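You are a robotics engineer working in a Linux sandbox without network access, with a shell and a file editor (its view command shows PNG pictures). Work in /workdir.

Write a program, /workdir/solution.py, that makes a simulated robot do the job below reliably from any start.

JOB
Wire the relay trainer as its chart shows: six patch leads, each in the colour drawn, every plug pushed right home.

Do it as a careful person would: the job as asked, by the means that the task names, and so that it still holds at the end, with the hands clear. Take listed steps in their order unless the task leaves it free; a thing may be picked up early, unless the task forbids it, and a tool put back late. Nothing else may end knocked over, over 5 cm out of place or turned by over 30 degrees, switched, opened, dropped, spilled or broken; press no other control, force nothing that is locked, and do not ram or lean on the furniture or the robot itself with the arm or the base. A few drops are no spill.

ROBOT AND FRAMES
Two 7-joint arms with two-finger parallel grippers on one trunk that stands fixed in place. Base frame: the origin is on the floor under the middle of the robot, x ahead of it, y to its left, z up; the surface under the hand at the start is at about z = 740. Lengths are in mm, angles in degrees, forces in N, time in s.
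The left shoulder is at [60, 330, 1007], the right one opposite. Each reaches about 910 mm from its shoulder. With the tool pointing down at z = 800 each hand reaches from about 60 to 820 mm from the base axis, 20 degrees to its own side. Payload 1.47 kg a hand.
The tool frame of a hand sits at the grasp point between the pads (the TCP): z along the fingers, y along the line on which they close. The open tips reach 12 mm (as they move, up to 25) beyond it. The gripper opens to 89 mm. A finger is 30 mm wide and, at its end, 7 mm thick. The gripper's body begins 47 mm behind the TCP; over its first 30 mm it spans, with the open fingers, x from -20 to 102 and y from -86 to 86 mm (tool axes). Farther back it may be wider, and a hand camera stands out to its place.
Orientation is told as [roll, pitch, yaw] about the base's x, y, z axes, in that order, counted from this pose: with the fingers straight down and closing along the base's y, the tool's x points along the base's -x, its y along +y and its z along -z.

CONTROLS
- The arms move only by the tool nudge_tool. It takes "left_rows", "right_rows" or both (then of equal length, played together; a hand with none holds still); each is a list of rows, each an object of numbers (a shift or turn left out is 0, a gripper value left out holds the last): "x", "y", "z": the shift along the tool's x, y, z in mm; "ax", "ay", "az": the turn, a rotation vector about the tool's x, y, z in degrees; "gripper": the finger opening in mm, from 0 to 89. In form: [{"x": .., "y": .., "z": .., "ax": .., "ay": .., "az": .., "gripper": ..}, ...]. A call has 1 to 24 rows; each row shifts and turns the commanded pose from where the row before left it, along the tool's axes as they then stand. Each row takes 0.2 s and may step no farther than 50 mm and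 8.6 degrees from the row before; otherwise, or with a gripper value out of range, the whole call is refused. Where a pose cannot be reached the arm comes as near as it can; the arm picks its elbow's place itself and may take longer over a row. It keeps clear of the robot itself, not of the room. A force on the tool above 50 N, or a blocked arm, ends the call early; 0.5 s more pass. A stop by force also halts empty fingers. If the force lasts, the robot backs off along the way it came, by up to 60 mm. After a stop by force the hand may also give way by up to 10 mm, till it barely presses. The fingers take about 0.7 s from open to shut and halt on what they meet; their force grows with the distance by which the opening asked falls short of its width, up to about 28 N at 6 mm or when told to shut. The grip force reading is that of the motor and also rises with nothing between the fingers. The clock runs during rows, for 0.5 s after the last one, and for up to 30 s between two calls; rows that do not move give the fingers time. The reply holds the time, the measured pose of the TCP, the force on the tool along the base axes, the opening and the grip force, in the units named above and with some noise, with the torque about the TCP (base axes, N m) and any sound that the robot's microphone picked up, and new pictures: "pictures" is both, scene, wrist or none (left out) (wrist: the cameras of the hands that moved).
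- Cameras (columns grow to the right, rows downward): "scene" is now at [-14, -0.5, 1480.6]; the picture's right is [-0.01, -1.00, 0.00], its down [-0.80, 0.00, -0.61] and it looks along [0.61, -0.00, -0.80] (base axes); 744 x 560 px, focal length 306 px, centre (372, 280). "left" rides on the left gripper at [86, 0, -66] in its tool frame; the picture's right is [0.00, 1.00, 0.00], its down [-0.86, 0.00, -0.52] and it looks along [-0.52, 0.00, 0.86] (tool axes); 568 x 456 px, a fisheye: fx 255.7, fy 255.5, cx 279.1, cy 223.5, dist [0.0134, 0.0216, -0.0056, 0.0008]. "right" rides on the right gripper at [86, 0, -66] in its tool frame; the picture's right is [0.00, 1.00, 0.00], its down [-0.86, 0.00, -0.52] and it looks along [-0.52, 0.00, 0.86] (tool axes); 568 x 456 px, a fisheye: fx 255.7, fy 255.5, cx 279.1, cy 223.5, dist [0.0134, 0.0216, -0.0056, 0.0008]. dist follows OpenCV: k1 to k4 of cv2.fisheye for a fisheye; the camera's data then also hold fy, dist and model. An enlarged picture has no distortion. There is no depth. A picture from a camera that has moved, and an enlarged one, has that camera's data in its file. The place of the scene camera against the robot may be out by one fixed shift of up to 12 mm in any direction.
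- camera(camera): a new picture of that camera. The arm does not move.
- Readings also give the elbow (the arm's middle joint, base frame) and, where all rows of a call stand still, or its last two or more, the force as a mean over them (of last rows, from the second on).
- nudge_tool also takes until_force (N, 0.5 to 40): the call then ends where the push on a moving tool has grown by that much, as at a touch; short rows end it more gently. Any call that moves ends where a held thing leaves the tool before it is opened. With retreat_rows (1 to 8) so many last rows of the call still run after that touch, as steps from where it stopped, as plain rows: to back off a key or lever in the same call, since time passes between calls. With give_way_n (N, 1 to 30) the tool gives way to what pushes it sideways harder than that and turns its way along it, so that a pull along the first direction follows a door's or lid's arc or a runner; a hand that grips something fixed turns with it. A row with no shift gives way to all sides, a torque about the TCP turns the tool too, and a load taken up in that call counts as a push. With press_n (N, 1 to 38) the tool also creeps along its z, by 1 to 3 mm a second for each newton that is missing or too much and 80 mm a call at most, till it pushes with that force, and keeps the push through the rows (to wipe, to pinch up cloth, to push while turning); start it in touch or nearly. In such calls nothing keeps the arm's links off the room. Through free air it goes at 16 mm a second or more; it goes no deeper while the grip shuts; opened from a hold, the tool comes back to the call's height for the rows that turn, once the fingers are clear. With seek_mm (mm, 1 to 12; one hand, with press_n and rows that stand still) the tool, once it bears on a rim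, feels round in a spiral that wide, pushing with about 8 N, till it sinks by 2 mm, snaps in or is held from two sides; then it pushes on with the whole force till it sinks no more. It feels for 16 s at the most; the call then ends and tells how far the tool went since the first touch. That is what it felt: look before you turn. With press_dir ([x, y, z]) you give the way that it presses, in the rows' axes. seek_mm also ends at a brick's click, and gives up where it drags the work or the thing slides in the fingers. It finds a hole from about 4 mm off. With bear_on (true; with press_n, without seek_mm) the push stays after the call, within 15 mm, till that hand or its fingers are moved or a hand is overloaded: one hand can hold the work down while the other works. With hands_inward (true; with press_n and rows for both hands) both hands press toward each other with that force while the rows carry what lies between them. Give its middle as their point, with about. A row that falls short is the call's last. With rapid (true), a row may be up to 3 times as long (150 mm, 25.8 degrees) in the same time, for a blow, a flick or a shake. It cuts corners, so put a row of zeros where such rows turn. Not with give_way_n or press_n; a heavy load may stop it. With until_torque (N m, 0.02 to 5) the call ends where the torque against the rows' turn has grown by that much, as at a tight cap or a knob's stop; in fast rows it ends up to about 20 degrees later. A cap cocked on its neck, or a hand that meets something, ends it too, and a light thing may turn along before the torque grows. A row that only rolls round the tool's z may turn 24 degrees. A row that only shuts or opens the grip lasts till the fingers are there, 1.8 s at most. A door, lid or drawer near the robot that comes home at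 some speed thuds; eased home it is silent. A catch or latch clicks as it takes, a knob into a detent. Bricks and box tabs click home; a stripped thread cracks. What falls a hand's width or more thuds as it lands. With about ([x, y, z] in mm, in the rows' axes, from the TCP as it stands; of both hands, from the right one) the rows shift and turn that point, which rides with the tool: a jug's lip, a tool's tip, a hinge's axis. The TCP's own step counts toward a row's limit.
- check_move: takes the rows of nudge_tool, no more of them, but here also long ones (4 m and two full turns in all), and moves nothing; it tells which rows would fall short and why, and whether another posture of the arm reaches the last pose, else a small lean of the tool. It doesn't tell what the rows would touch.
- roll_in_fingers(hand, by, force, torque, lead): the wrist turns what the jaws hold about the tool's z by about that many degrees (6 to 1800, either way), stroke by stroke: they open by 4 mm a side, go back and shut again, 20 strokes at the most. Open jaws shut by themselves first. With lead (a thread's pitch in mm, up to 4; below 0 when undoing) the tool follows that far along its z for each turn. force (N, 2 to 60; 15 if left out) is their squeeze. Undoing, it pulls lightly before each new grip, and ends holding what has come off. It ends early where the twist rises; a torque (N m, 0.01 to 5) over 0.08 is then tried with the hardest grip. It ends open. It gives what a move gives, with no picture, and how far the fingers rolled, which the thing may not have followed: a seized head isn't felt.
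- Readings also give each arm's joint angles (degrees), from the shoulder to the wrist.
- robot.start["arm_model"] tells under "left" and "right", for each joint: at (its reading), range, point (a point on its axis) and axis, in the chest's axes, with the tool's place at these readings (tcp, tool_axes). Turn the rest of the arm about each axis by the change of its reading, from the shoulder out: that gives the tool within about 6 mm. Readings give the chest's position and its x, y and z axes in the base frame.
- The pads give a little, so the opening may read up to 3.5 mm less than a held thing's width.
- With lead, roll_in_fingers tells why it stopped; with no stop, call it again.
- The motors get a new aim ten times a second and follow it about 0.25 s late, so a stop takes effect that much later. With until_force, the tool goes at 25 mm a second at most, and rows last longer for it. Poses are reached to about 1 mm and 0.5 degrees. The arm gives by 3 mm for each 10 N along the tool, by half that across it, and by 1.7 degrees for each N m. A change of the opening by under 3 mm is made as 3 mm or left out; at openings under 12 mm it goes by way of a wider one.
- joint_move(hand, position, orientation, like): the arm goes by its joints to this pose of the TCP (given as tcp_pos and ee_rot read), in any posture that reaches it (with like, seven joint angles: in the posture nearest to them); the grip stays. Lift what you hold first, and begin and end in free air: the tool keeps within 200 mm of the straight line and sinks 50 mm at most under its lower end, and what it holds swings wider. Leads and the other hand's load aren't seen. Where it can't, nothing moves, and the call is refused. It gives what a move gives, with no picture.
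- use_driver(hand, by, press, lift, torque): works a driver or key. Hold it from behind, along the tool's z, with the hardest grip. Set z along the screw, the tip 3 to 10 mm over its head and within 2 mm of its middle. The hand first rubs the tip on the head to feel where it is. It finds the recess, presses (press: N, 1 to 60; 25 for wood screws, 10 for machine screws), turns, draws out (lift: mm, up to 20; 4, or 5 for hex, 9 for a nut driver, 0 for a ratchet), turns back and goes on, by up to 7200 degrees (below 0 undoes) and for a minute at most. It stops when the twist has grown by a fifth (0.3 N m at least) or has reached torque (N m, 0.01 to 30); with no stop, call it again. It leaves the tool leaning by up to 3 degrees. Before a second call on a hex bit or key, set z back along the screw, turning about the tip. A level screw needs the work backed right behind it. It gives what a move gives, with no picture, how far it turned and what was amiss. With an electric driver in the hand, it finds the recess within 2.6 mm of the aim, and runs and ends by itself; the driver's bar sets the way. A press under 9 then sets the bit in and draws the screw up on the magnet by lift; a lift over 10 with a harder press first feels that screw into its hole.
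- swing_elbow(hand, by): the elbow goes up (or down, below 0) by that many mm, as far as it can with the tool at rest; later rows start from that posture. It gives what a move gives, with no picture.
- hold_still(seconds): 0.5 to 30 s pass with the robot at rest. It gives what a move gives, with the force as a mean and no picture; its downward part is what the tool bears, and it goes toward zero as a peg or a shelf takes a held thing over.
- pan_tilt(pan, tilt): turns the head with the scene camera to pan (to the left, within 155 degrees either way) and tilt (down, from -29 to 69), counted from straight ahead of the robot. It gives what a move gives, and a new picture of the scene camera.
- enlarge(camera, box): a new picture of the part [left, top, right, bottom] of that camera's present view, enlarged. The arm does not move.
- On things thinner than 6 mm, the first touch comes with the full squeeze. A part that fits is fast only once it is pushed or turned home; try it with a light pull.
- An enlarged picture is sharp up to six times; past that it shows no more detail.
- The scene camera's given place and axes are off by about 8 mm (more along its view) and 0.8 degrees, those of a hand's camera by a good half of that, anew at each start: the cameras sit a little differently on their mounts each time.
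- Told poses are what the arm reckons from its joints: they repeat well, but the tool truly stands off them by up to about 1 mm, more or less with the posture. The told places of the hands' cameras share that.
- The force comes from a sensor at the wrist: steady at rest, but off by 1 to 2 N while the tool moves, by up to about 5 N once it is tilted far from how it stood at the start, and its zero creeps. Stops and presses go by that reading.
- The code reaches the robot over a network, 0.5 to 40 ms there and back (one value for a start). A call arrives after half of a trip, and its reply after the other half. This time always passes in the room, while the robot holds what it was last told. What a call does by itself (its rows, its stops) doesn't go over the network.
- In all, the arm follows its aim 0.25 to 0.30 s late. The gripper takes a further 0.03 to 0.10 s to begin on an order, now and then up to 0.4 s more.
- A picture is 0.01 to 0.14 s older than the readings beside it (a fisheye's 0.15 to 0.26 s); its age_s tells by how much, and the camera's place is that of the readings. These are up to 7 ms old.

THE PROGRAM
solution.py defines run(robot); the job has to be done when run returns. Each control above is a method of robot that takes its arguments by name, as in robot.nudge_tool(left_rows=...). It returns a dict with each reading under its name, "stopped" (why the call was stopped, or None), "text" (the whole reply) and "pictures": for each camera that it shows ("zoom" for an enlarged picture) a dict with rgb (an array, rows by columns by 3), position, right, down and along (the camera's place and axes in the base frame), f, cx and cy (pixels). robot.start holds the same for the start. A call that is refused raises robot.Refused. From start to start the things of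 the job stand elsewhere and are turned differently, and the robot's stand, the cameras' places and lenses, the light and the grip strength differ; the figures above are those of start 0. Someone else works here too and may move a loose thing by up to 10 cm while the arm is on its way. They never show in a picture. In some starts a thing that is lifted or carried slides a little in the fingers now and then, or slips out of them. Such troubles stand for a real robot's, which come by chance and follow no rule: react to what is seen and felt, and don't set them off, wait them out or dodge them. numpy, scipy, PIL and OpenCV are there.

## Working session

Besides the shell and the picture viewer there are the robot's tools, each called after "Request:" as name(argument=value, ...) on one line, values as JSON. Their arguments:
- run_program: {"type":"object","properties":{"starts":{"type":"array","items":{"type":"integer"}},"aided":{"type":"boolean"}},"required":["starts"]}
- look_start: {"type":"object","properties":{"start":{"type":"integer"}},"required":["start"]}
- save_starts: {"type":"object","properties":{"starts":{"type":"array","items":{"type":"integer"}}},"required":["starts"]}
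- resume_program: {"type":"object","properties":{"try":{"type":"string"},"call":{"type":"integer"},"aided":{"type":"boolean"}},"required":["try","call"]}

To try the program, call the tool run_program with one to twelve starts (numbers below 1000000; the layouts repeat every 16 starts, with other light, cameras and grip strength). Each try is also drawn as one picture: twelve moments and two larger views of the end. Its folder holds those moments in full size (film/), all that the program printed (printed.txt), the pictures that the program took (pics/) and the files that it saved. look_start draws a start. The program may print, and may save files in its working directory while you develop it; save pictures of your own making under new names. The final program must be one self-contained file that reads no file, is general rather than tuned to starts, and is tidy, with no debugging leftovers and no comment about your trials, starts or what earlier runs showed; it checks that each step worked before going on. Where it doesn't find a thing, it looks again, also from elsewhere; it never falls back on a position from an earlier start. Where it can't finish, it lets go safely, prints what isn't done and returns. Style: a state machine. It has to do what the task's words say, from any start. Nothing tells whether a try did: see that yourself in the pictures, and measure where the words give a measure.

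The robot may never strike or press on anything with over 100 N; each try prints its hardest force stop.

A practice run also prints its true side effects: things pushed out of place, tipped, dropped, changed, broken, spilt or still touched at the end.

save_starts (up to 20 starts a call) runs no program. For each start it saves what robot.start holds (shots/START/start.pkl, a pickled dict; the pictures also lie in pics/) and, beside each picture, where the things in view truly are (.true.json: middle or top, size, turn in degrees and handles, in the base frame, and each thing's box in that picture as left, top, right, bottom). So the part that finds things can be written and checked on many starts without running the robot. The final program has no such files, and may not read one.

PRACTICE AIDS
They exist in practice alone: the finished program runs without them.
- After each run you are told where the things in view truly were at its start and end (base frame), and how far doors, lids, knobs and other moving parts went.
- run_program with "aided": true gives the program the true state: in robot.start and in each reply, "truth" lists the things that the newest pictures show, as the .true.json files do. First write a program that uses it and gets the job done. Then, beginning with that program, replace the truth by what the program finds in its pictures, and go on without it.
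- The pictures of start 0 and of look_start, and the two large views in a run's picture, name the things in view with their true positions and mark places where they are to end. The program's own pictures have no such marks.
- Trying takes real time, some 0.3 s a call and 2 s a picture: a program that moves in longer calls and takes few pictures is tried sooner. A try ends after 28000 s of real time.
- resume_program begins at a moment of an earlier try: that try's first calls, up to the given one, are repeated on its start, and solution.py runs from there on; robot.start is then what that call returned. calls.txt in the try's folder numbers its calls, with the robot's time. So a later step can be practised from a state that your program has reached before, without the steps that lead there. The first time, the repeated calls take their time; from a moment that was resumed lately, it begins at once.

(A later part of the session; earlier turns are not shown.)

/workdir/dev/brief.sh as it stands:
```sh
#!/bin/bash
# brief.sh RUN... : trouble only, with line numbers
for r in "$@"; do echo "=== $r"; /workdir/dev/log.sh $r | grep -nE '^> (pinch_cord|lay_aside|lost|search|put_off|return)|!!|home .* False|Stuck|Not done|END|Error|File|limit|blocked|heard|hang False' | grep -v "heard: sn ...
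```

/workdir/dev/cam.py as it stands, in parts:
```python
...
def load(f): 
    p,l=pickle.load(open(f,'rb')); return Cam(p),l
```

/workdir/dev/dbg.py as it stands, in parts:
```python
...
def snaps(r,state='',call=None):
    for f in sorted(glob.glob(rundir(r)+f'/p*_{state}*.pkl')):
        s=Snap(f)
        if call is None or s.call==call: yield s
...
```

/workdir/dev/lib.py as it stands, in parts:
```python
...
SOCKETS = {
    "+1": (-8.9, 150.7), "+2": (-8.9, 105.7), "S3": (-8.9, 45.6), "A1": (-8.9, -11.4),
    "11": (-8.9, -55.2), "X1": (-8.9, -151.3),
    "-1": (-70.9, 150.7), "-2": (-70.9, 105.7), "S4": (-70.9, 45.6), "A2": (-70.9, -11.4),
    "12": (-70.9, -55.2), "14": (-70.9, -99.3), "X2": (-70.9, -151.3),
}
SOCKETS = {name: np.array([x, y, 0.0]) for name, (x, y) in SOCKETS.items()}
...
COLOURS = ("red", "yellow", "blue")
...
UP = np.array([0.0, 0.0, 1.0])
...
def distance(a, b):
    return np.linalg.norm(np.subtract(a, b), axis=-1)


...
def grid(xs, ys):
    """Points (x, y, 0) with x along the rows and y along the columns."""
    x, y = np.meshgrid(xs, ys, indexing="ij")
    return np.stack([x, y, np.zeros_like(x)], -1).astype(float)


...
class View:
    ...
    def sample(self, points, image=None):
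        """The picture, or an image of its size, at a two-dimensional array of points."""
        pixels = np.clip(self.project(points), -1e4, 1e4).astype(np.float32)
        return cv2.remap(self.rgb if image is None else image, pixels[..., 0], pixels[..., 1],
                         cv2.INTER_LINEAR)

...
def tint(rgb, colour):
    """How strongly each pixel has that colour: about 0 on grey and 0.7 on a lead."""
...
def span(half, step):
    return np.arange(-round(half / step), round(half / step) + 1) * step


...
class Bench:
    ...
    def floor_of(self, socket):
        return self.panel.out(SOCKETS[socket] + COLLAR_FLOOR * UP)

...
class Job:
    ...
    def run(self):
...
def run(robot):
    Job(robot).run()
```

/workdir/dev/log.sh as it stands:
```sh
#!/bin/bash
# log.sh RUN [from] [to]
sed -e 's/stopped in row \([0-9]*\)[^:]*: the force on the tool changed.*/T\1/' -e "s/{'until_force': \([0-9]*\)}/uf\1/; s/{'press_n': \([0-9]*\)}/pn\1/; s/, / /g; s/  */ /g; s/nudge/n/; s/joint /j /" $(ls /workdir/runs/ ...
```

```bash
cd /workdir/runs; grep -h 'limit' 018_start*/log.txt | cut -c1-420; W=170 ../dev/log.sh 018_start1 183 206; W=170 ../dev/log.sh 018_start6 178 204
```

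```text
   #151 nudge r t268 [567.6, 27.4, 844.6] F[-0.7, -1.5, -1.8] w6.0  {'press_n': 12}    stopped in row 6 (right hand): the force on the tool passed its limit at 50 N (the readings are from after the stop); the commande
   #145 nudge r t255 [644.9, -38.4, 811.8] F[3.9, -1.5, -3.0] w12.7 d14.2 {'press_n': 9}    stopped in row 7 (right hand): the force on the tool passed its limit at 50 N (the readings are from after the stop); the commande
> aim 
 measure_held_plug mid[-5.1 0.9 25.1] az-180 el19 share 0.87
 held [-33. 0.8 34.6] [-0.946 -0.004 0.325] now mid[567.9 -19. 896.5] az-162 el-89 target [578. 31.1 786. ]
 truth [568.0 -18.0 898.0] 1 est-truth [-0.1 -1. -1.5]
> start_plug 
 #142 n r t254 [543.0 18.4 835.8] F[1.7 -1.0 -1.5] w12.7 d-7.0 
 #143 n r t256 [542.8 18.2 827.0] F[1.8 -1.1 -1.2] w12.7 d1.5 uf3 T8
 #144 n r t258 [557.9 24.0 830.4] F[1.6 -1.1 -1.8] w12.7 d-2.9 
 #145 n r t259 [557.1 24.0 825.9] F[1.7 -1.1 -1.6] w12.7 d1.4 uf3 T6
 #146 n r t261 [557.2 23.8 817.3] F[0.4 -1.6 5.9] w12.7 d10.1 pn9 
> seat_plug 
 #147 n r t263 [557.2 23.8 817.2] F[1.7 -0.6 -1.5] w23.7 
 #148 n r t264 [568.3 26.8 845.0] F[1.5 -0.9 -1.6] w23.7 
 #149 n r t265 [569.3 27.9 849.6] F[1.0 -0.5 -3.0] w23.7 
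 #150 n r t266 [570.1 27.6 850.7] F[1.6 -0.3 -1.7] w5.6 
 #151 n r t268 [567.6 27.4 844.6] F[-0.7 -1.5 -1.8] w6.0 pn12 stopped in row 6 (right hand): the force on the tool passed its limit at 50 N (the readings are from after t
 #152 n r t270 [566.7 27.3 841.7] F[-0.5 -2.4 16.3] w6.0 pn22 
 #153 n r t271 [565.4 26.5 836.9] F[0.0 -1.5 27.7] w6.0 pn30 ['heard: snap'] 
 #154 n r t273 [564.5 25.9 837.0] F[1.9 0.0 2.9] w6.0 pn2 
 #155 n r t275 [564.5 26.0 837.0] F[1.9 -0.7 -1.7] w24.1 
 #156 n r t277 [481.1 -5.7 905.3] F[1.8 -0.8 -1.7] w24.1 
 home +2 True bias [1. 0.1 0. ]
> choose 
> reach_plug ('yellow' 'X1' 'mid[ 717.3 -357.6 747. ] az114 el0')
 #134 j r t238 [547.2 -68.6 874.2] F[0.9 -0.4 -0.7] w12.7 [25 10 3 137 4 0 18] 3 
 #135 j r t239 [588.6 -78.4 946.7] F[1.3 -1.5 -1.5] w12.7 [31 9 -3 139 12 -19 3] 2 
 #136 j r t241 [629.4 -88.8 909.2] F[2.0 -1.8 -2.4] w12.7 [27 31 0 133 10 -55 -3] 0 
> aim 
 measure_held_plug mid[-6.7 0.7 22.1] az-180 el19 share 0.91
 held [-34.7 0.5 31.5] [-0.947 -0.006 0.32] now mid[647.2 -83.7 895.4] az178 el-89 target [664.3 -33.3 785.4]
 truth [646.0 -83.0 899.0] 1 est-truth [ 1.2 -0.7 -3.6]
> start_plug 
 #139 n r t245 [631.9 -43.1 836.4] F[1.6 -1.8 -2.1] w12.7 d-7.7 
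 #140 n r t247 [631.3 -43.7 825.6] F[2.3 -2.1 -1.5] w12.7 d2.7 uf3 T8
 #141 n r t248 [647.5 -38.3 830.3] F[1.7 -1.8 -2.3] w12.7 d-4.2 
 #142 n r t250 [646.9 -38.5 825.4] F[1.8 -1.8 -1.7] w12.7 d0.7 uf3 T5
 #143 n r t251 [644.7 -38.4 829.6] F[1.6 -1.8 -2.5] w12.7 d-3.5 
 #144 n r t253 [645.1 -38.4 820.1] F[2.4 -2.1 -1.5] w12.7 d5.9 uf3 T6
 #145 n r t255 [644.9 -38.4 811.8] F[3.9 -1.5 -3.0] w12.7 d14.2 pn9 stopped in row 7 (right hand): the force on the tool passed its limit at 50 N (the readings are from a
> seat_plug 
 #146 n r t256 [644.8 -38.5 811.6] F[2.0 -1.8 -1.9] w23.9 
 #147 n r t258 [652.5 -37.0 843.8] F[2.1 -2.2 -2.3] w23.9 
 #148 n r t258 [652.4 -36.1 846.1] F[1.8 -2.3 -2.2] w23.9 
 #149 n r t260 [652.5 -36.2 846.1] F[1.7 -2.2 -2.3] w5.5 
 #150 n r t262 [653.7 -35.3 843.3] F[1.2 -2.3 10.3] w5.5 pn12 ['heard: snap'] 
 #151 n r t263 [653.2 -35.4 843.3] F[2.9 -1.8 2.2] w5.5 pn2 
 #152 n r t265 [653.1 -35.5 842.9] F[1.8 -2.0 -2.0] w23.9 
 #153 n r t267 [571.4 -63.0 918.9] F[1.8 -2.2 -2.2] w23.9 
 home +2 True bias [-0.7 0.2 0. ]
> choose 
> reach_plug ('yellow' 'X1' 'mid[ 728.6 -406. 746.4] az92 el0')
```

```bash
cd /workdir/dev; ./brief.sh 020_start13 020_start14 020_start17 020_start18 020_start24 020_start27 | grep -v 'stopped in row [12] '; W=170 ./log.sh 020_start17 338 360; W=170 ./log.sh 020_start17 | tail -150 | grep -v '^ #.* j ' | cut -c1-120 | head -120
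```

```text
=== 020_start13
221: !! setback 0 a yellow plug does not lie still
507: !! setback 0 a blue plug does not lie still
620:END calls 512 sim 855.5 real 1476
=== 020_start14
356: !! setback 0 the bore of socket A1 cannot be found
642:END calls 535 sim 897.2 real 1548
=== 020_start17
618:> return_to_plug 
636: home A1 False bias [ 0.7 -0.4 0. ]
654:> return_to_plug 
691:Not done: the yellow lead from A1 to S4.
692:END calls 561 sim 970.8 real 1711
=== 020_start18
496: !! setback 0 a blue plug does not lie still
608:> return_to_plug 
644:END calls 526 sim 893.1 real 1616
=== 020_start24
310: !! setback 0 a yellow plug does not lie still
612:END calls 506 sim 855.8 real 1490
=== 020_start27
353: #307 n l t519 [638.4 -152.1 834.7] F[-2.6 0.2 2.2] w6.1 pn38 stopped in row 6 (left hand): the arm was blocked; the
356: #310 n l t525 [637.6 -151.4 833.7] F[-1.9 -0.3 2.1] w6.1 pn38 stopped in row 6 (left hand): the arm was blocked; th
359: home A1 False bias [ 0.5 -0.3 0. ]
371:> return_to_plug 
652:END calls 538 sim 911.1 real 1551
 held [-26.8 0.8 35. ] [-0.939 0.001 0.343] now mid[ 533.9 -111. 852.7] az-125 el-90 target [581.9 -85.9 785. ]
 truth [533.0 -109.0 852.0] 0 est-truth [ 0.9 -2. 0.7]
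> start_plug 
 #298 n l t514 [548.1 -66.9 830.1] F[1.2 0.3 1.1] w12.7 d-7.9 
 #299 n l t516 [548.7 -66.6 823.5] F[1.4 0.2 1.8] w12.7 d-1.5 uf3 T6
 #300 n l t517 [559.8 -74.0 827.6] F[1.0 0.7 1.0] w12.7 d-3.6 
 #301 n l t519 [560.3 -74.1 822.5] F[0.9 -0.3 1.1] w12.7 d1.7 uf3 T6
 #302 n l t520 [559.6 -75.0 817.6] F[0.1 0.5 7.6] w12.7 d6.5 pn9 
 #303 n l t522 [559.4 -75.0 811.8] F[-0.4 0.6 13.9] w12.7 d12.0 pn15 
> seat_plug 
 #304 n l t524 [559.3 -75.1 812.0] F[0.8 0.1 1.9] w23.6 
 #305 n l t526 [571.0 -82.0 837.4] F[1.0 0.6 1.4] w23.6 
 #306 n l t527 [573.1 -83.7 847.1] F[1.0 0.4 1.1] w23.6 
 #307 n l t528 [573.2 -83.6 847.0] F[1.1 0.6 1.0] w5.6 
 #308 n l t530 [574.0 -84.0 846.8] F[0.6 0.9 10.7] w5.6 pn12 
 #309 n l t532 [574.8 -84.3 843.7] F[1.1 0.8 20.5] w5.6 pn22 
 #310 n l t533 [575.6 -84.1 836.3] F[1.0 1.7 25.4] w5.9 pn30 ['heard: snap'] 
 #311 n l t535 [575.5 -83.9 835.8] F[0.3 1.0 38.0] w5.9 pn38 
 #312 n l t536 [570.3 -80.3 812.4] F[0.8 0.7 2.0] w23.9 stopped in row 1 (left hand): the force on the tool passed its limit at 127 N (the readings are from after the sto
 #313 n l t539 [494.5 -39.4 890.3] F[1.1 0.3 0.9] w23.9 
 home A1 True bias [0.4 0.1 0. ]
> choose 
> find_plug ('yellow' 'S4' 'mid[ 373.4 -129.3 746. ] az-168 el0')
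 #462 n r t801 [499.4 -222.5 829.6] F[-0.2 0.0 0.3] w12.7 d-3.2 
 #463 n r t803 [499.6 -222.1 821.0] F[-0.2 0.1 0.1] w12.7 d5.4 uf3 T6
 #464 n r t805 [499.9 -222.3 815.4] F[-1.9 -0.2 5.6] w12.7 d11.0 pn9 
> seat_plug 
 #465 n r t806 [499.9 -222.3 815.4] F[-0.3 0.0 0.7] w23.6 
 #466 n r t808 [511.6 -226.6 845.9] F[-0.4 0.1 0.5] w23.6 
 #467 n r t808 [512.6 -225.5 848.5] F[-0.5 0.0 0.6] w23.6 
 #468 n r t810 [512.6 -225.5 848.4] F[-0.5 0.1 0.5] w5.6 
 #469 n r t812 [513.3 -225.2 847.1] F[-0.9 0.5 12.1] w5.6 pn12 
 #470 n r t813 [512.9 -225.6 842.5] F[0.1 0.3 14.5] w5.6 pn22 ['heard: snap'] 
 #471 n r t815 [512.6 -225.3 835.7] F[-2.0 -0.2 26.0] w5.9 pn30 
 #472 n r t817 [511.7 -225.1 834.6] F[-2.1 0.3 36.4] w5.9 pn38 
 #473 n r t819 [511.8 -225.2 834.6] F[-0.4 0.3 0.8] w23.9 
 #474 n r t822 [427.2 -206.8 894.1] F[-0.4 0.2 0.5] w23.9 
 home X2 True bias [ 0.5 -0.7 0. ]
> choose 
> find_plug ('blue' '-2' 'mid[ 378.7 -353.3 746. ] az-138 el0')
 truth [518.0 -87.0 799.0] 0 est-truth [-108. -298.1 -53. ]
> reach_plug ('blue' '-2' 'mid[ 410. -385.1 746. ] az-140 el0')
 Style(lean=20 roll=0 skew=0 flip=False) depth 6.5 over 0
 truth [518.0 -87.0 799.0] 0 est-truth [-108.1 -298.1 -53. ]
> pinch_plug ('blue' '-2' 'mid[ 409.9 -385.1 746. ] az-140 el-0')
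 #482 n r t835 [417.9 -378.2 787.3] F[-0.2 0.5 0.4] w20.8 
 measure_lying_plug mid[ 410.8 -385.1 746. ] az-140 el-0 share 0.98
 #485 n r t838 [419.0 -378.5 785.4] F[-0.3 0.1 0.1] w20.8 
 #486 n r t841 [419.3 -378.5 768.5] F[-0.2 0.4 0.7] w20.8 uf3 T7
 #487 n r t842 [419.2 -378.5 768.4] F[-0.1 0.4 0.3] w12.7 
 #488 n r t844 [419.8 -377.7 838.5] F[-0.2 0.6 0.0] w12.7 
 truth [518.0 -87.0 799.0] 0 est-truth [-107.2 -298.1 -53. ]
> carry 
 #490 joint_move REFUSED it found no way there; nothing moved [ 461.8 -114.1 945.9] [ 41.4 -9.2 7.2 153. 72.3 -22.4 -53.
 #491 n r t848 [461.8 -114.3 945.7] F[-0.6 0.6 -0.1] w12.7 
> aim 
 measure_held_plug mid[-4.7 1.4 25.8] az180 el19 share 0.91
 held [-32.6 1.4 35.3] [-0.947 0.003 0.321] now mid[497.6 -20.9 895.3] az-153 el-88 target [515.4 28. 785. ]
 truth [518.0 -87.0 799.0] 0 est-truth [-20.4 66.1 96.3]
> start_plug 
 #497 n r t857 [479.3 18.4 834.8] F[-0.5 0.1 0.2] w12.7 d-7.0 
 #498 n r t859 [478.6 18.6 824.8] F[-0.5 0.3 0.3] w12.7 d2.2 uf3 T8
 #499 n r t860 [494.1 23.1 828.9] F[-0.7 0.0 0.2] w12.7 d-3.6 
 #500 n r t862 [493.7 23.3 820.3] F[-0.4 0.5 0.4] w12.7 d5.2 uf3 T6
 #501 n r t864 [493.8 23.2 814.5] F[-1.2 0.4 5.4] w12.7 d11.0 pn9 
> seat_plug 
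 #502 n r t866 [493.8 23.2 814.4] F[-0.5 0.1 0.3] w23.6 
 #503 n r t867 [505.4 25.1 844.4] F[-1.0 0.3 -1.1] w23.6 
 #504 n r t868 [506.1 26.4 847.6] F[-1.7 1.0 -3.2] w23.2 
 #505 n r t869 [507.4 25.7 848.4] F[0.3 0.5 0.1] w5.6 
 #506 n r t871 [507.1 26.8 847.2] F[-0.6 0.4 11.0] w5.6 pn12 
 #507 n r t872 [505.5 26.3 840.4] F[-1.8 0.0 13.7] w5.9 pn22 ['heard: snap'] 
 #508 n r t874 [505.8 26.6 835.3] F[-1.2 0.1 27.8] w5.9 pn30 
 #509 n r t876 [504.8 26.4 834.1] F[-3.0 0.2 37.3] w5.9 pn38 
 #510 n r t877 [501.1 21.8 809.8] F[-0.6 0.2 0.2] w23.9 
 #511 n r t880 [418.5 -2.7 885.6] F[-0.6 0.1 0.1] w23.9 
 home -2 True bias [ 0.7 -0.4 0. ]
> choose 
> inspect 
 standing red [577.5 74.8 769. ] [-1.12 0.62 0.87]
 standing red [579.9 -30.3 769. ] [-2.21 0.37 0.87]
 standing red [ 582.1 -131.1 769. ] [-1.05 0.65 0.92]
 standing red [578.5 29.8 769. ] [-1.11 0.66 0.91]
 standing yellow [517.9 -31.7 769. ] [-1.23 0.54 0.91]
 standing yellow [581.1 -87.3 769. ] [2.87 0.51 0.98]
 standing yellow [ 584.3 -227.2 769. ] [-0.99 0.57 0.92]
 standing yellow [ 521.1 -176.6 769. ] [-1.04 0.61 0.91]
 standing blue [515.5 73.4 769. ] [-1.58 0.6 0.9]
 standing blue [519.2 -88.7 769. ] [-1.32 0.54 0.9]
 standing blue [ 522.3 -228.6 769. ] [-1.34 0.51 0.91]
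 standing blue [516.5 28.4 769. ] [-1.49 0.6 0.91]
> return_to_plug 
 #520 n r t899 [568.8 -86.7 847.6] F[-4.5 -0.4 0.8] w23.9 uf8 
> seat_plug 
 #521 n r t900 [569.2 -87.0 847.6] F[-3.9 -0.4 0.8] w23.9 
 #522 n r t900 [569.4 -87.2 843.8] F[-3.8 -0.7 1.2] w23.9 
 #523 n r t901 [569.9 -86.6 842.7] F[-3.7 -0.7 1.2] w23.9 
 #524 n r t907 [570.3 -85.6 843.6] F[-4.2 0.9 2.3] w5.6 
 #525 n r t909 [569.3 -84.7 843.2] F[-2.0 0.9 12.0] w5.3 pn12 
 #526 n r t911 [568.9 -84.7 842.5] F[-2.6 0.0 21.9] w5.3 pn22 
 #527 n r t912 [568.0 -85.0 840.6] F[-2.3 -0.4 28.3] w5.3 pn30 
 #528 n r t914 [567.6 -85.7 837.0] F[-2.0 -0.5 36.4] w5.9 pn38 
 #529 n r t917 [566.6 -86.2 838.1] F[-1.6 -0.3 25.7] w5.9 pn24 
 #530 n r t918 [566.1 -86.5 837.8] F[-0.5 -0.8 29.3] w5.9 pn30 
 #531 n r t920 [565.7 -87.6 836.5] F[-1.4 0.1 37.3] w5.9 pn38 
 #532 n r t922 [562.4 -87.3 821.1] F[-0.8 1.4 14.7] w24.5 
 #533 n r t924 [472.6 -90.9 884.6] F[-0.5 0.0 0.4] w23.9 
 home A1 False bias [ 0.7 -0.4 0. ]
> choose 
> inspect 
 standing red [577.5 74.7 769. ] [-1.04 0.6 0.92]
 standing red [579.9 -30.4 769. ] [-1.12 0.6 0.52]
 standing red [ 582.1 -131.1 769. ] [-1.11 0.65 0.92]
 standing red [578.5 29.7 769. ] [-1.01 0.62 0.91]
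 standing yellow [517.9 -31.8 769. ] [-1.78 0.47 0.86]
 standing yellow [581.2 -87.3 769. ] [1.99 0.51 0.97]
 standing yellow [ 584.3 -227.2 769. ] [-1.04 0.57 0.92]
 standing yellow [ 521.2 -176.6 769. ] [-1.17 0.57 0.9]
 standing blue [515.5 73.3 769. ] [-1.32 0.59 0.91]
 standing blue [519.2 -88.7 769. ] [-0.63 0.68 0.92]
 standing blue [ 522.3 -228.6 769. ] [-1.3 0.51 0.91]
 standing blue [516.5 28.3 769. ] [-1.6 0.61 0.91]
> return_to_plug 
 #543 n r t944 [570.3 -86.9 848.7] F[-0.5 0.1 0.4] w23.9 uf8 
> seat_plug 
 #544 n r t945 [570.2 -86.7 848.7] F[-0.5 0.0 0.2] w23.9 
 #545 n r t946 [570.2 -86.6 842.4] F[-0.8 0.0 0.5] w23.9 
 #546 n r t946 [570.2 -86.6 842.5] F[-1.0 -0.1 0.4] w23.9 
 #547 n r t947 [570.3 -86.7 843.6] F[-0.1 -0.2 0.9] w5.6 
 #548 n r t949 [570.6 -86.6 843.5] F[-1.5 -0.6 11.5] w5.6 pn12 
 #549 n r t951 [570.4 -86.5 843.0] F[-2.0 -0.3 22.3] w5.6 pn22 
 #550 n r t953 [570.5 -86.5 836.3] F[-1.8 -1.0 27.9] w5.9 pn30 
 #551 n r t954 [570.1 -86.8 836.6] F[-0.4 -0.3 37.8] w5.9 pn38 
 #552 n r t957 [570.0 -87.0 836.7] F[2.0 1.1 24.5] w5.9 pn24 
 #553 n r t959 [570.0 -87.0 836.7] F[0.3 0.5 29.6] w5.9 pn30 
 #554 n r t961 [569.9 -86.8 836.3] F[-0.4 -0.2 38.6] w5.9 pn38 
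 #555 n r t962 [569.9 -87.5 830.6] F[3.9 0.3 31.8] w23.9 
 #556 n r t965 [477.6 -90.8 889.2] F[-0.7 0.1 0.3] w23.9 
 home A1 True bias [ 0.7 -0.4 0. ]
> choose 
> inspect 
 standing red [577.5 74.7 769. ] [-1.03 0.62 0.92]
 standing red [579.9 -30.4 769. ] [-1.2 0.58 0.88]
```

```bash
cd /workdir/dev; cat > e29.py <<'EOF'
from fake import *
def hist(r,sock):
    last=None
    for s in snaps(r):
        if s.bench.panel is None: continue
        f=s.bench.floor_of(sock)
        T=[t for t in s.T if t['name'].endswith('plug') and distance(t['centre'][:2],f[:2])<8 and t['centre'][2]<830]
        if T:
            key=(T[0]['centre'],T[0].get('tilt'),T[0].get('turn'))
            if key!=last: print(r,sock,os.path.basename(s.f),T[0])
            last=key
hist('020_start17','A1')
for r in [f'018_start{k}' for k in range(12)]+[f'020_start{k}' for k in (12,13,14,15,16,17,18,19,24,25,26,27)]:
    s=list(snaps(r,'inspect'))[-1]
    out=[]
    for p in s.bench.plugs:
        if p.socket:
            f=s.bench.floor_of(p.socket); T=[t for t in s.T if t['name'].endswith('plug') and distance(t['centre'][:2],f[:2])<8]
            if not T or T[0]['centre'][2]!=799: out.append((p.socket,T and (T[0]['centre'][2],T[0].get('tilt'))))
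    print(r,len(s.T),out)
EOF
python3 e29.py | cut -c1-260
```

```text
020_start17 A1 p318_find_plug.pkl {'name': 'yellow plug', 'centre': [580.0, -86.0, 801.0], 'size': [13.0, 13.0, 59.0], 'yaw': 148.0, 'tilt': 1, 'foot_top_z': [771.0, 830.0]}
018_start0 16 [('X2', []), ('-2', [])]
018_start1 16 [('S4', (800.0, 0)), ('-1', (800.0, 0)), ('-2', []), ('X2', [])]
018_start2 16 [('A2', (800.0, 1)), ('-2', []), ('X2', [])]
018_start3 16 [('A1', (802.0, 0)), ('-2', []), ('X2', [])]
018_start4 16 [('S4', (800.0, 0)), ('-2', []), ('X2', [])]
018_start5 16 [('X2', []), ('-2', [])]
018_start6 16 [('-2', []), ('X2', [])]
018_start7 16 [('+2', (800.0, 0)), ('X2', []), ('-2', [])]
018_start8 16 [('X2', []), ('-2', [])]
018_start9 16 [('-2', []), ('X2', [])]
018_start10 16 [('X2', []), ('-2', [])]
018_start11 16 [('+1', (800.0, 0)), ('A2', (801.0, 1)), ('-2', []), ('X2', [])]
020_start12 16 [('X2', []), ('-2', [])]
020_start13 16 [('X2', []), ('-2', [])]
020_start14 16 [('-2', []), ('X2', [])]
020_start15 16 [('X2', []), ('-2', [])]
020_start16 16 [('X2', []), ('-2', [])]
020_start17 16 [('A1', (801.0, 1)), ('X2', []), ('-2', [])]
020_start18 16 [('X2', []), ('-2', [])]
020_start19 16 [('-2', []), ('X2', [])]
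020_start24 16 [('X2', []), ('-2', [])]
020_start25 16 []
020_start26 16 [('X2', []), ('-2', [])]
020_start27 16 [('-2', []), ('X2', [])]
```

```bash
cd /workdir/dev; ls /workdir/runs/020_start17/p29* /workdir/runs/020_start17/p5[0-9]*; cat crop.py; W=120 ./log.sh 020_start17 | grep -E 'pn38|home' | cut -c1-60 | head -30; W=130 ./log.sh 018_start3 | grep -B16 'home A1'
```

```text
/workdir/runs/020_start17/p295_aim.pkl
/workdir/runs/020_start17/p297_aim.pkl
/workdir/runs/020_start17/p514_inspect.pkl
/workdir/runs/020_start17/p515_inspect.pkl
/workdir/runs/020_start17/p519_return_to_plug.pkl
/workdir/runs/020_start17/p537_inspect.pkl
/workdir/runs/020_start17/p538_inspect.pkl
/workdir/runs/020_start17/p542_return_to_plug.pkl
/workdir/runs/020_start17/p560_inspect.pkl
/workdir/runs/020_start17/p561_inspect.pkl
from dbg import *
# crop.py cols size RUN:n:socket|x,y,z:half ...
cols=int(sys.argv[1]); size=int(sys.argv[2]); ims=[]
for a in sys.argv[3:]:
    r,n,w,half=a.split(':'); s=snap(r,int(n)); v=s.view
    p=s.bench.floor_of(w)+20*UP if w in SOCKETS else (s.P.rod.middle if w=='P' else np.array(list(map(float,w.split(',')))))
    c=v.project(p); k=size/2/(float(half)*v.pixels_per_mm(p))
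    im=cv2.warpAffine(v.rgb,np.c_[k*np.eye(2),size/2-k*c],(size,size),flags=cv2.INTER_CUBIC)[...,::-1].copy()
    cv2.putText(im,a,(3,14),0,.45,(0,255,0),1); ims.append(im)
sheet(ims,cols)
 #84 n l t137 [566.3 75.8 835.3] F[1.0 -0.6 37.6] w5.9 pn38 
 home +1 True bias [0.2 1.3 0. ]
 #121 n l t196 [570.1 -29.6 835.2] F[0.5 0.8 36.9] w5.9 pn38
 home S3 True bias [0.8 1.1 0. ]
 #158 n r t269 [571.1 -130.1 834.3] F[-1.2 0.1 37.2] w5.9 pn
 home 11 True bias [ 0.5 -0.1 0. ]
 #198 n r t332 [566.4 28.2 834.5] F[-0.1 1.0 36.2] w5.9 pn38
 home +2 True bias [-0. -0.1 0. ]
 #236 n r t403 [572.9 -224.4 834.7] F[-2.7 -0.3 38.0] w5.9 p
 home X1 True bias [ 0.4 -0.5 0. ]
 #272 n r t460 [510.6 -175.8 834.5] F[-3.1 0.0 37.2] w5.9 pn
 home 14 True bias [ 0.2 -0.5 0. ]
 #311 n l t535 [575.5 -83.9 835.8] F[0.3 1.0 38.0] w5.9 pn38
 home A1 True bias [0.4 0.1 0. ]
 #351 n l t600 [506.2 -30.9 835.5] F[0.7 0.9 38.0] w5.9 pn38
 home S4 True bias [0. 0. 0.]
 #396 n l t681 [504.9 74.0 835.0] F[0.8 -0.5 37.1] w5.9 pn38
 home -1 True bias [-0.1 1.3 0. ]
 #434 n l t741 [508.7 -87.7 835.5] F[0.5 0.1 37.2] w5.9 pn38
 home A2 True bias [0.1 0.2 0. ]
 #472 n r t817 [511.7 -225.1 834.6] F[-2.1 0.3 36.4] w5.9 pn
 home X2 True bias [ 0.5 -0.7 0. ]
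 #509 n r t876 [504.8 26.4 834.1] F[-3.0 0.2 37.3] w5.9 pn38
 home -2 True bias [ 0.7 -0.4 0. ]
 #528 n r t914 [567.6 -85.7 837.0] F[-2.0 -0.5 36.4] w5.9 pn
 #531 n r t920 [565.7 -87.6 836.5] F[-1.4 0.1 37.3] w5.9 pn3
 home A1 False bias [ 0.7 -0.4 0. ]
 #551 n r t954 [570.1 -86.8 836.6] F[-0.4 -0.3 37.8] w5.9 pn
 #554 n r t961 [569.9 -86.8 836.3] F[-0.4 -0.2 38.6] w5.9 pn
 home A1 True bias [ 0.7 -0.4 0. ]
 #260 n l t467 [566.2 12.9 824.2] F[-0.7 1.1 1.4] w12.7 d-2.5 uf3 T6
 #261 n l t469 [579.2 6.2 827.7] F[-0.7 1.1 0.8] w12.7 d-3.0 
 #262 n l t471 [579.2 5.5 819.3] F[-0.2 0.7 1.3] w12.7 d5.4 uf3 T6
 #263 n l t473 [578.9 5.7 816.0] F[-0.2 0.1 5.9] w12.7 d8.7 pn9 
 #264 n l t475 [578.6 5.8 811.5] F[-2.1 2.0 14.8] w12.7 d12.9 pn15 
> seat_plug 
 #265 n l t476 [578.7 5.9 811.5] F[-0.2 1.1 1.0] w23.6 
 #266 n l t478 [591.0 -1.0 836.9] F[-0.5 1.0 0.8] w23.6 
 #267 n l t478 [593.2 -0.1 846.0] F[-0.6 0.9 0.5] w23.6 
 #268 n l t480 [593.5 -0.0 846.2] F[-0.6 0.9 0.8] w5.5 
 #269 n l t481 [594.1 -1.0 846.0] F[-0.2 1.6 11.7] w5.5 pn12 
 #270 n l t483 [595.0 -1.2 844.3] F[-1.1 1.8 20.8] w5.5 pn22 
 #271 n l t485 [594.3 -2.5 836.6] F[-2.5 1.3 28.4] w6.1 pn30 ['heard: snap'] 
 #272 n l t487 [592.2 -1.8 838.5] F[0.4 0.3 4.5] w6.1 pn2 
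 #273 n l t488 [592.0 -0.6 836.3] F[-0.5 1.2 1.0] w23.9 
 #274 n l t490 [514.8 37.3 914.5] F[-0.3 1.1 1.0] w23.9 
 home A1 True bias [0.5 0. 0. ]
```

```bash
cd /workdir/dev; ls /workdir/runs/018_start3/p25* /workdir/runs/018_start3/*inspect*; python3 crop.py 3 420 020_start17:295:A1:60 020_start17:519:A1:45 020_start17:542:A1:45 020_start17:561:A1:50 018_start3:257:A1:60 020_start17:318:A1:60
```

```text
/workdir/runs/018_start3/p257_aim.pkl
/workdir/runs/018_start3/p258_aim.pkl
/workdir/runs/018_start3/p443_inspect.pkl
/workdir/runs/018_start3/p444_inspect.pkl
```

View /workdir/v/m.png

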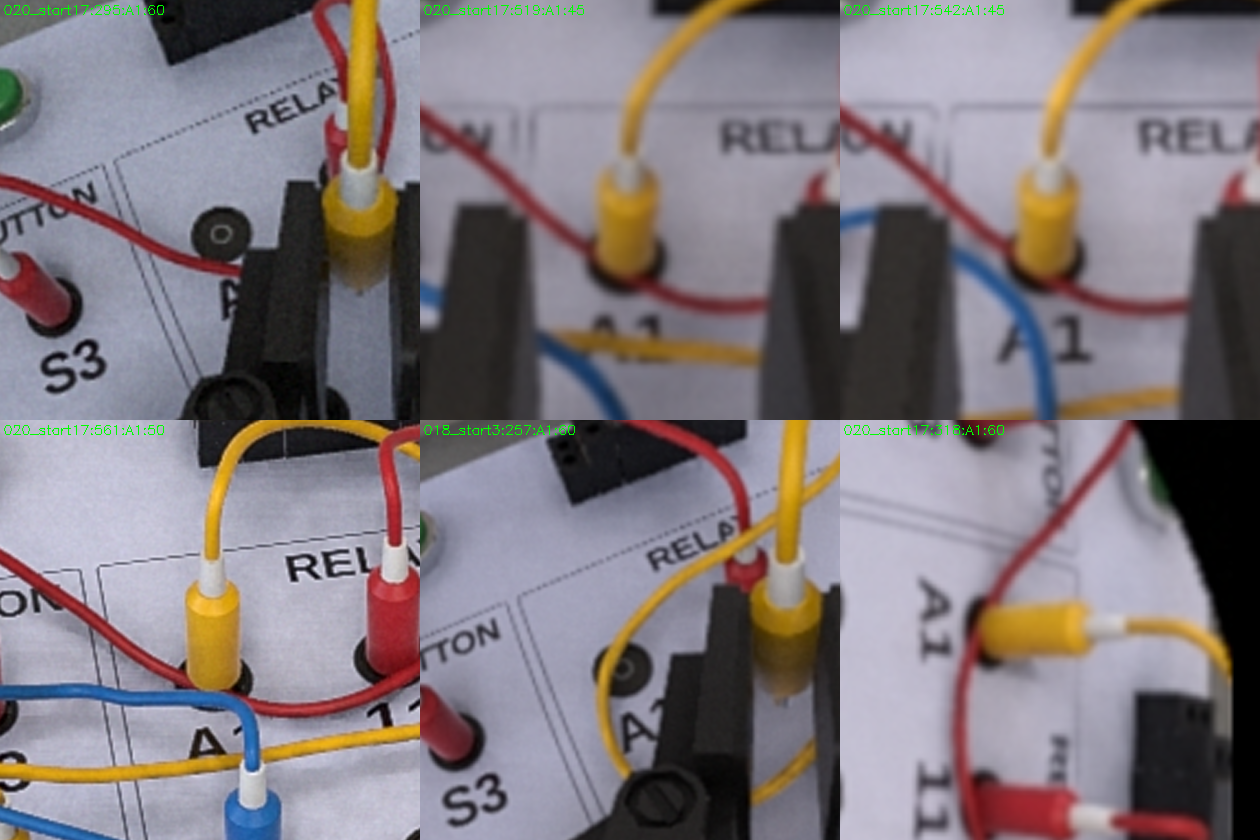

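```bash
cd /workdir/dev; cat > e30.py <<'EOF'
from fake import *
runs=[f'018_start{k}' for k in range(12)]+[f'020_start{k}' for k in (12,13,14,15,16,17,18,19,24,25,26,27)]
out=[];n=0
for r in runs:
    last={}
    for s in snaps(r,'aim','camera'): last[s.socket]=s
    for sock,s in last.items():
        n+=1
        g=grid(span(30,.5),span(30,.5)); P=s.bench.panel.out(g+SOCKETS[sock]+UP*0.5)
        d=np.linalg.norm(g,axis=-1); best=(99,'')
        for c in COLOURS:
            if c in('red','blue') and sock[0] in '+-' and (c=='red')==(sock[0]=='+'): m=d>11
            else: m=d>-1
            t=(tint(s.view.sample(P),c)>0.3)&m
            if t.sum()>20: best=min(best,(d[t].min(),c))
        if best[0]<11.2 or best[0]<15 and not (sock[0] in '+-' and best[0]<12.5): out.append((round(best[0],1),r,int(os.path.basename(s.f)[1:4]),sock,best[1]))
print(n,len(out))
out.sort(); pickle.dump(out,open('/tmp/near.pkl','wb'))
print(' | '.join(f'{a} {r[1:3]}_{r[9:]}:{k} {so} {c[0]}' for a,r,k,so,c in out))
EOF
python3 e30.py
```

```text
283 78
1.4 20_12:292 A1 y | 1.8 20_26:476 A2 b | 3.2 20_18:483 A2 b | 4.1 18_11:651 A2 b | 4.3 20_26:289 A1 y | 5.1 18_10:370 A2 b | 5.1 20_16:292 A1 y | 6.2 20_25:145 11 b | 6.3 18_3:257 A1 y | 6.8 20_25:500 S4 b | 7.1 18_3:423 A2 b | 7.1 20_17:295 A1 r | 8.5 18_7:447 A2 b | 10.6 20_13:490 A2 b | 11.0 18_0:83 +1 r | 11.0 18_0:150 +2 r | 11.0 18_1:45 +1 r | 11.0 18_1:140 +2 r | 11.0 18_1:398 -2 b | 11.0 18_1:472 -1 b | 11.0 18_10:75 +1 r | 11.0 18_10:141 +2 r | 11.0 18_10:333 -2 b | 11.0 18_11:46 +1 r | 11.0 18_11:128 +2 r | 11.0 18_11:376 -2 b | 11.0 18_11:600 -1 b | 11.0 18_2:77 +1 r | 11.0 18_2:140 +2 r | 11.0 18_2:355 -2 b | 11.0 18_2:393 -1 b | 11.0 18_3:388 -1 b | 11.0 18_4:45 +1 r | 11.0 18_4:111 +2 r | 11.0 18_4:324 -2 b | 11.0 18_4:393 -1 b |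 11.0 18_5:108 +2 r | 11.0 18_6:43 +1 r | 11.0 18_6:361 -2 b | 11.0 18_6:422 -1 b | 11.0 18_7:45 +1 r | 11.0 18_7:378 -2 b | 11.0 18_7:416 -1 b | 11.0 18_8:44 +1 r | 11.0 18_8:328 -1 b | 11.0 18_8:436 -2 b | 11.0 18_9:47 +1 r | 11.0 18_9:337 -2 b | 11.0 20_12:70 +1 r | 11.0 20_12:369 -1 b | 11.0 20_12:482 -2 b | 11.0 20_13:69 +1 r | 11.0 20_13:453 -1 b | 11.0 20_14:70 +1 r | 11.0 20_14:147 +2 r | 11.0 20_14:472 -2 b | 11.0 20_15:69 +1 r | 11.0 20_15:380 -1 b | 11.0 20_16:483 -1 b | 11.0 20_17:69 +1 r | 11.0 20_17:374 -1 b | 11.0 20_18:445 -1 b | 11.0 20_24:68 +1 r | 11.0 20_24:372 -1 b | 11.0 20_24:485 -2 b | 11.0 20_25:70 +1 r | 11.0 20_25:667 -1 b | 11.0 20_26:403 -2 b | 11.0 20_26:440 -1 b | 11.0 20_27:66 +1 r | 11.0 20_27:141 +2 r | 11.0 20_27:391 -2 b | 11.0 20_27:473 -1 b | 11.1 18_9:421 -1 b | 11.3 20_12:406 A2 y | 12.0 18_9:454 A2 y | 13.5 20_27:517 A2 b | 14.0 20_19:495 -2 b
```

```bash
cd /workdir/dev; python3 - <<'EOF'
import pickle,subprocess
o=[x for x in pickle.load(open('/tmp/near.pkl','rb')) if x[3][0] not in '+-' or x[0]>13][:18]
subprocess.run(['python3','crop.py','6','250']+[f'{r}:{k}:{s}:65' for _,r,k,s,c in o])
EOF
```

```text
(no output)
```

View /workdir/v/m.png

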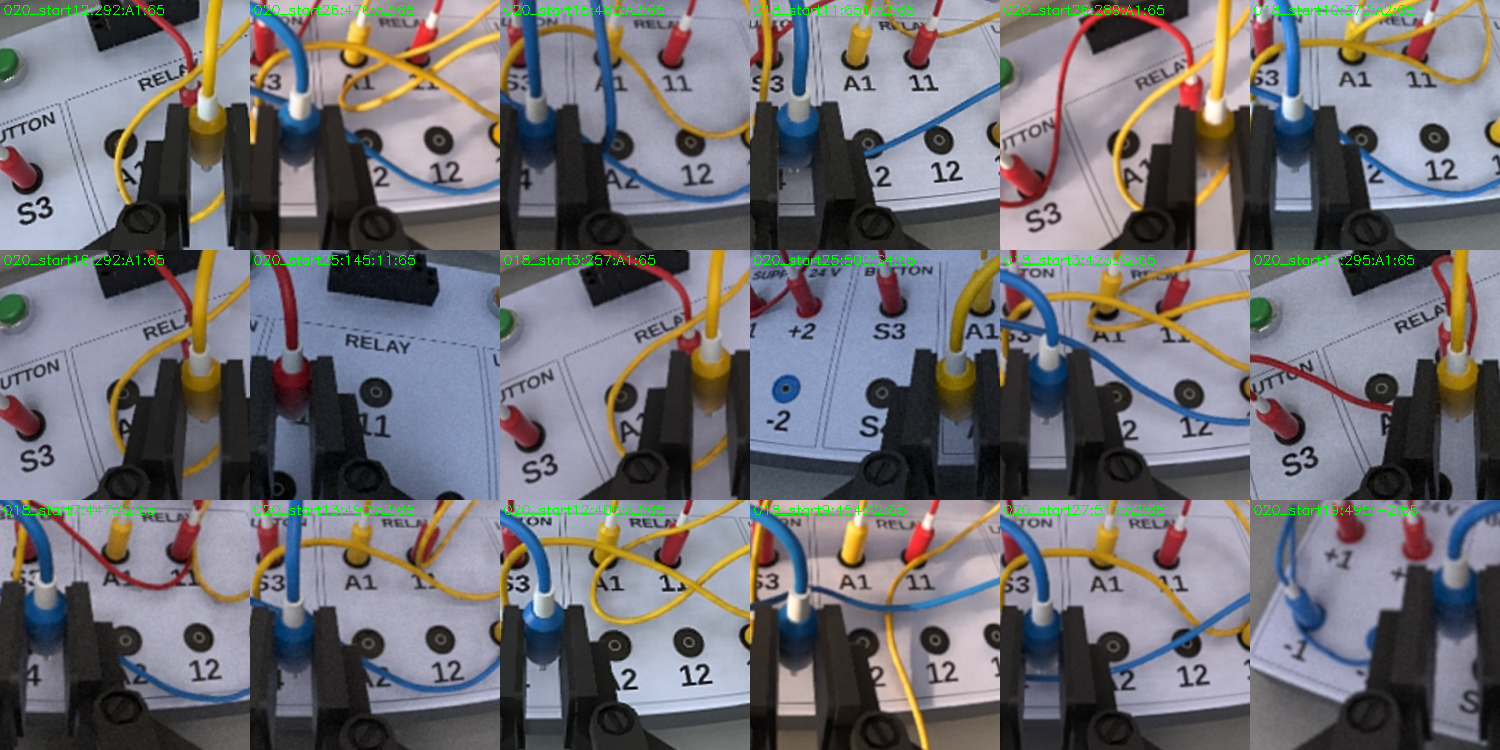

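```bash
cd /workdir/dev; head -30 exp_head.py; cat lim.py; W=110 ./log.sh 020_start25 | grep -nE '^> (find_leads|reach|pinch|lay|lost|search|put_off|find_plug|hoist)|!!|home |Stuck|measure_lying|err|mid\[.*;' | cut -c1-130 | sed -n 1,95p
```

```text
import numpy as np
from scipy.spatial.transform import Rotation
np.set_printoptions(precision=2, suppress=True, linewidth=200)
TD=np.diag([-1.,1,-1]); UP=np.array([0,0,1.])
class H:
    def __init__(s,r,side): s.r=r; s.side=side; s.rep=r.start; s.show('start')
    def g(s,n): return np.array(s.rep[s.side+'_'+n],float)
    @property
    def R(s): return Rotation.from_euler('xyz',s.g('ee_rot'),degrees=True).as_matrix()@TD
    def show(s,t):
        print(t,s.g('tcp_pos'),s.g('ee_rot'),'F',s.g('force'),'T',s.g('torque'),'w',s.g('gripper_width'),[l for l in s.rep['text'].split('\n') if l.startswith('heard')],(s.rep['stopped'] or '')[:70])
    def n(s,t,rows,**k): s.rep=s.r.nudge_tool(**{s.side+'_rows':rows},**k); s.show(t)
    def rows(s,vs): return [dict(zip('xyz',map(float,np.array(v,float)@s.R))) for v in vs]
    def press(s,t,f,vs,**k): s.n(t,s.rows(vs),press_n=f,press_dir=list(map(float,-UP@s.R)),**k)
    def truth(s):
        T=s.r.camera(camera=s.side).get('truth'); T=T['things'] if isinstance(T,dict) else T
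        print('   ',[(t['centre'],t.get('tilt')) for t in T if 'plug' in t['name'] and t['centre'][2]>790])
Z=[0,0,0]
_ch = Job.choose
def _choose(self):
    if len(self.bench.filled()) >= LIMIT: self.plug = None; return self.inspect
    return _ch(self)
Job.choose = _choose
LIMIT = 4
19: err [[-3.62 5.69 2.9 0.14 -0.45 -0.13] [-1.63 1.22 0.17 -0.18 -0.59 -0.19]] [657.8 -83.6 785.8] 5.33888475751
24:> find_leads 
25: rmid[558.1 182.3 746. ] az-74 el-0; rmid[604.1 195.4 746. ] az-74 el-0; rmid[ 676.3 -335.4 746. ] az89 el0; r
27:> reach_plug ('red' '+1' 'mid[558.1 182.3 746. ] az-74 el-0')
31:> pinch_plug ('red' '+1' 'mid[558. 180.4 746. ] az-75 el-0')
33: measure_lying_plug mid[558.5 180.2 746. ] az-74 el-0 share 1.03
39:> hoist 
75: home +1 True bias [0.5 0.7 0. ]
77:> find_plug ('red' 'S3' 'mid[472.1 223.3 746. ] az135 el0')
80:> reach_plug ('red' 'S3' 'mid[494.2 225.2 746. ] az137 el0')
84:> pinch_plug ('red' 'S3' 'mid[493. 226.1 746. ] az137 el-0')
86: measure_lying_plug mid[492.4 226.3 746. ] az137 el0 share 1.00
119: home S3 True bias [0.5 0.7 0. ]
121:> reach_plug ('red' '+2' 'mid[ 676.3 -335.4 746. ] az89 el0')
128:> pinch_plug ('red' '+2' 'mid[ 677.5 -333.9 746. ] az90 el-0')
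130: measure_lying_plug mid[ 677.2 -334.3 746. ] az90 el-0 share 1.02
136:> hoist 
169: home 11 True bias [ 0.5 -0.3 0. ]
171:> find_plug ('red' '+2' 'mid[408.2 -22.2 746. ] az155 el0')
174:> reach_plug ('red' '+2' 'mid[434.7 -13. 746. ] az175 el0')
178:> pinch_plug ('red' '+2' 'mid[429.5 -12.9 746. ] az174 el-0')
180: measure_lying_plug mid[432. -13.7 747.4] az174 el-15 share 0.95
212: home +2 True bias [ 0.3 -0.1 0. ]
214:> reach_plug ('yellow' 'X1' 'mid[ 782. -321.3 746. ] az115 el0')
221:> pinch_plug ('yellow' 'X1' 'mid[ 782. -321.3 746. ] az115 el0')
223: measure_lying_plug mid[ 782.8 -320.3 745.9] az115 el-2 share 0.83
229:> lay_aside ('yellow' 'X1' 'mid[ 782.8 -320.3 745.9] az115 el-2')
235: !! setback 0 a yellow plug cannot be taken well
236:> find_plug ('yellow' 'X1' 'mid[ 679.9 -414.9 746. ] az-90 el0')
238: !! setback 1 a yellow plug is not to be found
240:> search_plug 
248:> reach_plug ('yellow' 'X1' 'mid[ 825.9 -261. 746. ] az95 el0')
251:> pinch_cord ('yellow' 'X1' 'mid[ 825.9 -261. 746. ] az95 el0')
256: !! setback 2 a yellow plug cannot be got at
259:> find_plug ('yellow' 'X1' 'mid[ 825.9 -261. 746. ] az95 el0')
262:> reach_plug ('yellow' 'X1' 'mid[ 825.4 -260.3 746. ] az96 el-0')
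265:> pinch_cord ('yellow' 'X1' 'mid[ 825.4 -260.3 746. ] az96 el-0')
270: !! setback 3 a yellow plug cannot be got at
273:> find_plug ('yellow' 'X1' 'mid[ 825.4 -260.3 746. ] az96 el-0')
276:> reach_plug ('yellow' 'X1' 'mid[ 825.8 -260.4 746. ] az96 el-0')
279:> pinch_cord ('yellow' 'X1' 'mid[ 825.8 -260.4 746. ] az96 el-0')
284: !! setback 4 a yellow plug cannot be got at
287:> find_plug ('yellow' 'X1' 'mid[ 825.8 -260.4 746. ] az96 el-0')
290:> reach_plug ('yellow' 'X1' 'mid[ 825.6 -261. 746. ] az96 el0')
293:> pinch_cord ('yellow' 'X1' 'mid[ 825.6 -261. 746. ] az96 el0')
298: !! setback 5 a yellow plug cannot be got at
300:> find_plug ('yellow' 'X1' 'mid[ 825.6 -261. 746. ] az96 el0')
303:> reach_plug ('yellow' 'X1' 'mid[ 825.3 -260.8 746. ] az96 el-0')
306:> pinch_cord ('yellow' 'X1' 'mid[ 825.3 -260.8 746. ] az96 el-0')
311: !! setback 6 a yellow plug cannot be got at
314:> find_plug ('yellow' 'X1' 'mid[ 825.3 -260.8 746. ] az96 el-0')
317:> reach_plug ('yellow' 'X1' 'mid[ 825.4 -260.3 746. ] az96 el-0')
320:> pinch_cord ('yellow' 'X1' 'mid[ 825.4 -260.3 746. ] az96 el-0')
325: !! setback 7 a yellow plug cannot be got at
326:Stuck: a yellow plug cannot be got at.
327:> put_off 
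329:> reach_plug ('yellow' 'X1' 'mid[ 825.8 -261.5 746. ] az97 el0')
332:> pinch_cord ('yellow' 'X1' 'mid[ 825.8 -261.5 746. ] az97 el0')
337: !! setback 0 a yellow plug cannot be got at
340:> find_plug ('yellow' 'X1' 'mid[ 825.8 -261.5 746. ] az97 el0')
342: !! setback 1 a yellow plug is not to be found
344:> search_plug 
349:> reach_plug ('yellow' 'X1' 'mid[ 825.9 -261. 746. ] az95 el0')
352:> pinch_cord ('yellow' 'X1' 'mid[ 825.9 -261. 746. ] az95 el0')
357: !! setback 2 a yellow plug cannot be got at
360:> find_plug ('yellow' 'X1' 'mid[ 825.9 -261. 746. ] az95 el0')
362: !! setback 3 a yellow plug is not to be found
364:> search_plug 
369:> reach_plug ('yellow' 'X1' 'mid[ 825.8 -261.2 746. ] az96 el0')
372:> pinch_cord ('yellow' 'X1' 'mid[ 825.8 -261.2 746. ] az96 el0')
377: !! setback 4 a yellow plug cannot be got at
380:> find_plug ('yellow' 'X1' 'mid[ 825.8 -261.2 746. ] az96 el0')
383:> reach_plug ('yellow' 'X1' 'mid[ 825.5 -261. 746. ] az96 el0')
386:> pinch_cord ('yellow' 'X1' 'mid[ 825.5 -261. 746. ] az96 el0')
391: !! setback 5 a yellow plug cannot be got at
394:> find_plug ('yellow' 'X1' 'mid[ 825.5 -261. 746. ] az96 el0')
397:> reach_plug ('yellow' 'X1' 'mid[ 825.3 -260.6 746. ] az96 el-0')
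400:> pinch_cord ('yellow' 'X1' 'mid[ 825.3 -260.6 746. ] az96 el-0')
405: !! setback 6 a yellow plug cannot be got at
408:> find_plug ('yellow' 'X1' 'mid[ 825.3 -260.6 746. ] az96 el-0')
411:> reach_plug ('yellow' 'X1' 'mid[ 825.5 -260.3 746. ] az97 el-0')
414:> pinch_cord ('yellow' 'X1' 'mid[ 825.5 -260.3 746. ] az97 el-0')
419: !! setback 7 a yellow plug cannot be got at
420:Stuck: a yellow plug cannot be got at.
421:> put_off 
423:> reach_plug ('yellow' 'A1' 'mid[676.8 208.1 746. ] az-110 el0')
428:> pinch_plug ('yellow' 'A1' 'mid[676.1 206.2 746. ] az-109 el-0')
430: measure_lying_plug mid[676.7 205.6 746. ] az-109 el0 share 1.03
436:> hoist 
472: home A1 True bias [ 0.5 -0.1 0. ]
474:> find_plug ('yellow' 'S4' 'mid[ 379.8 -119.3 746. ] az-174 el0')
479:> reach_plug ('yellow' 'S4' 'mid[ 407.8 -143.2 746. ] az172 el0')
483:> pinch_plug ('yellow' 'S4' 'mid[ 404.9 -142.7 746. ] az172 el-0')
485: measure_lying_plug mid[ 404.9 -143.1 746.4] az172 el-9 share 0.92
516: home S4 True bias [ 0.1 -0.2 0. ]
```

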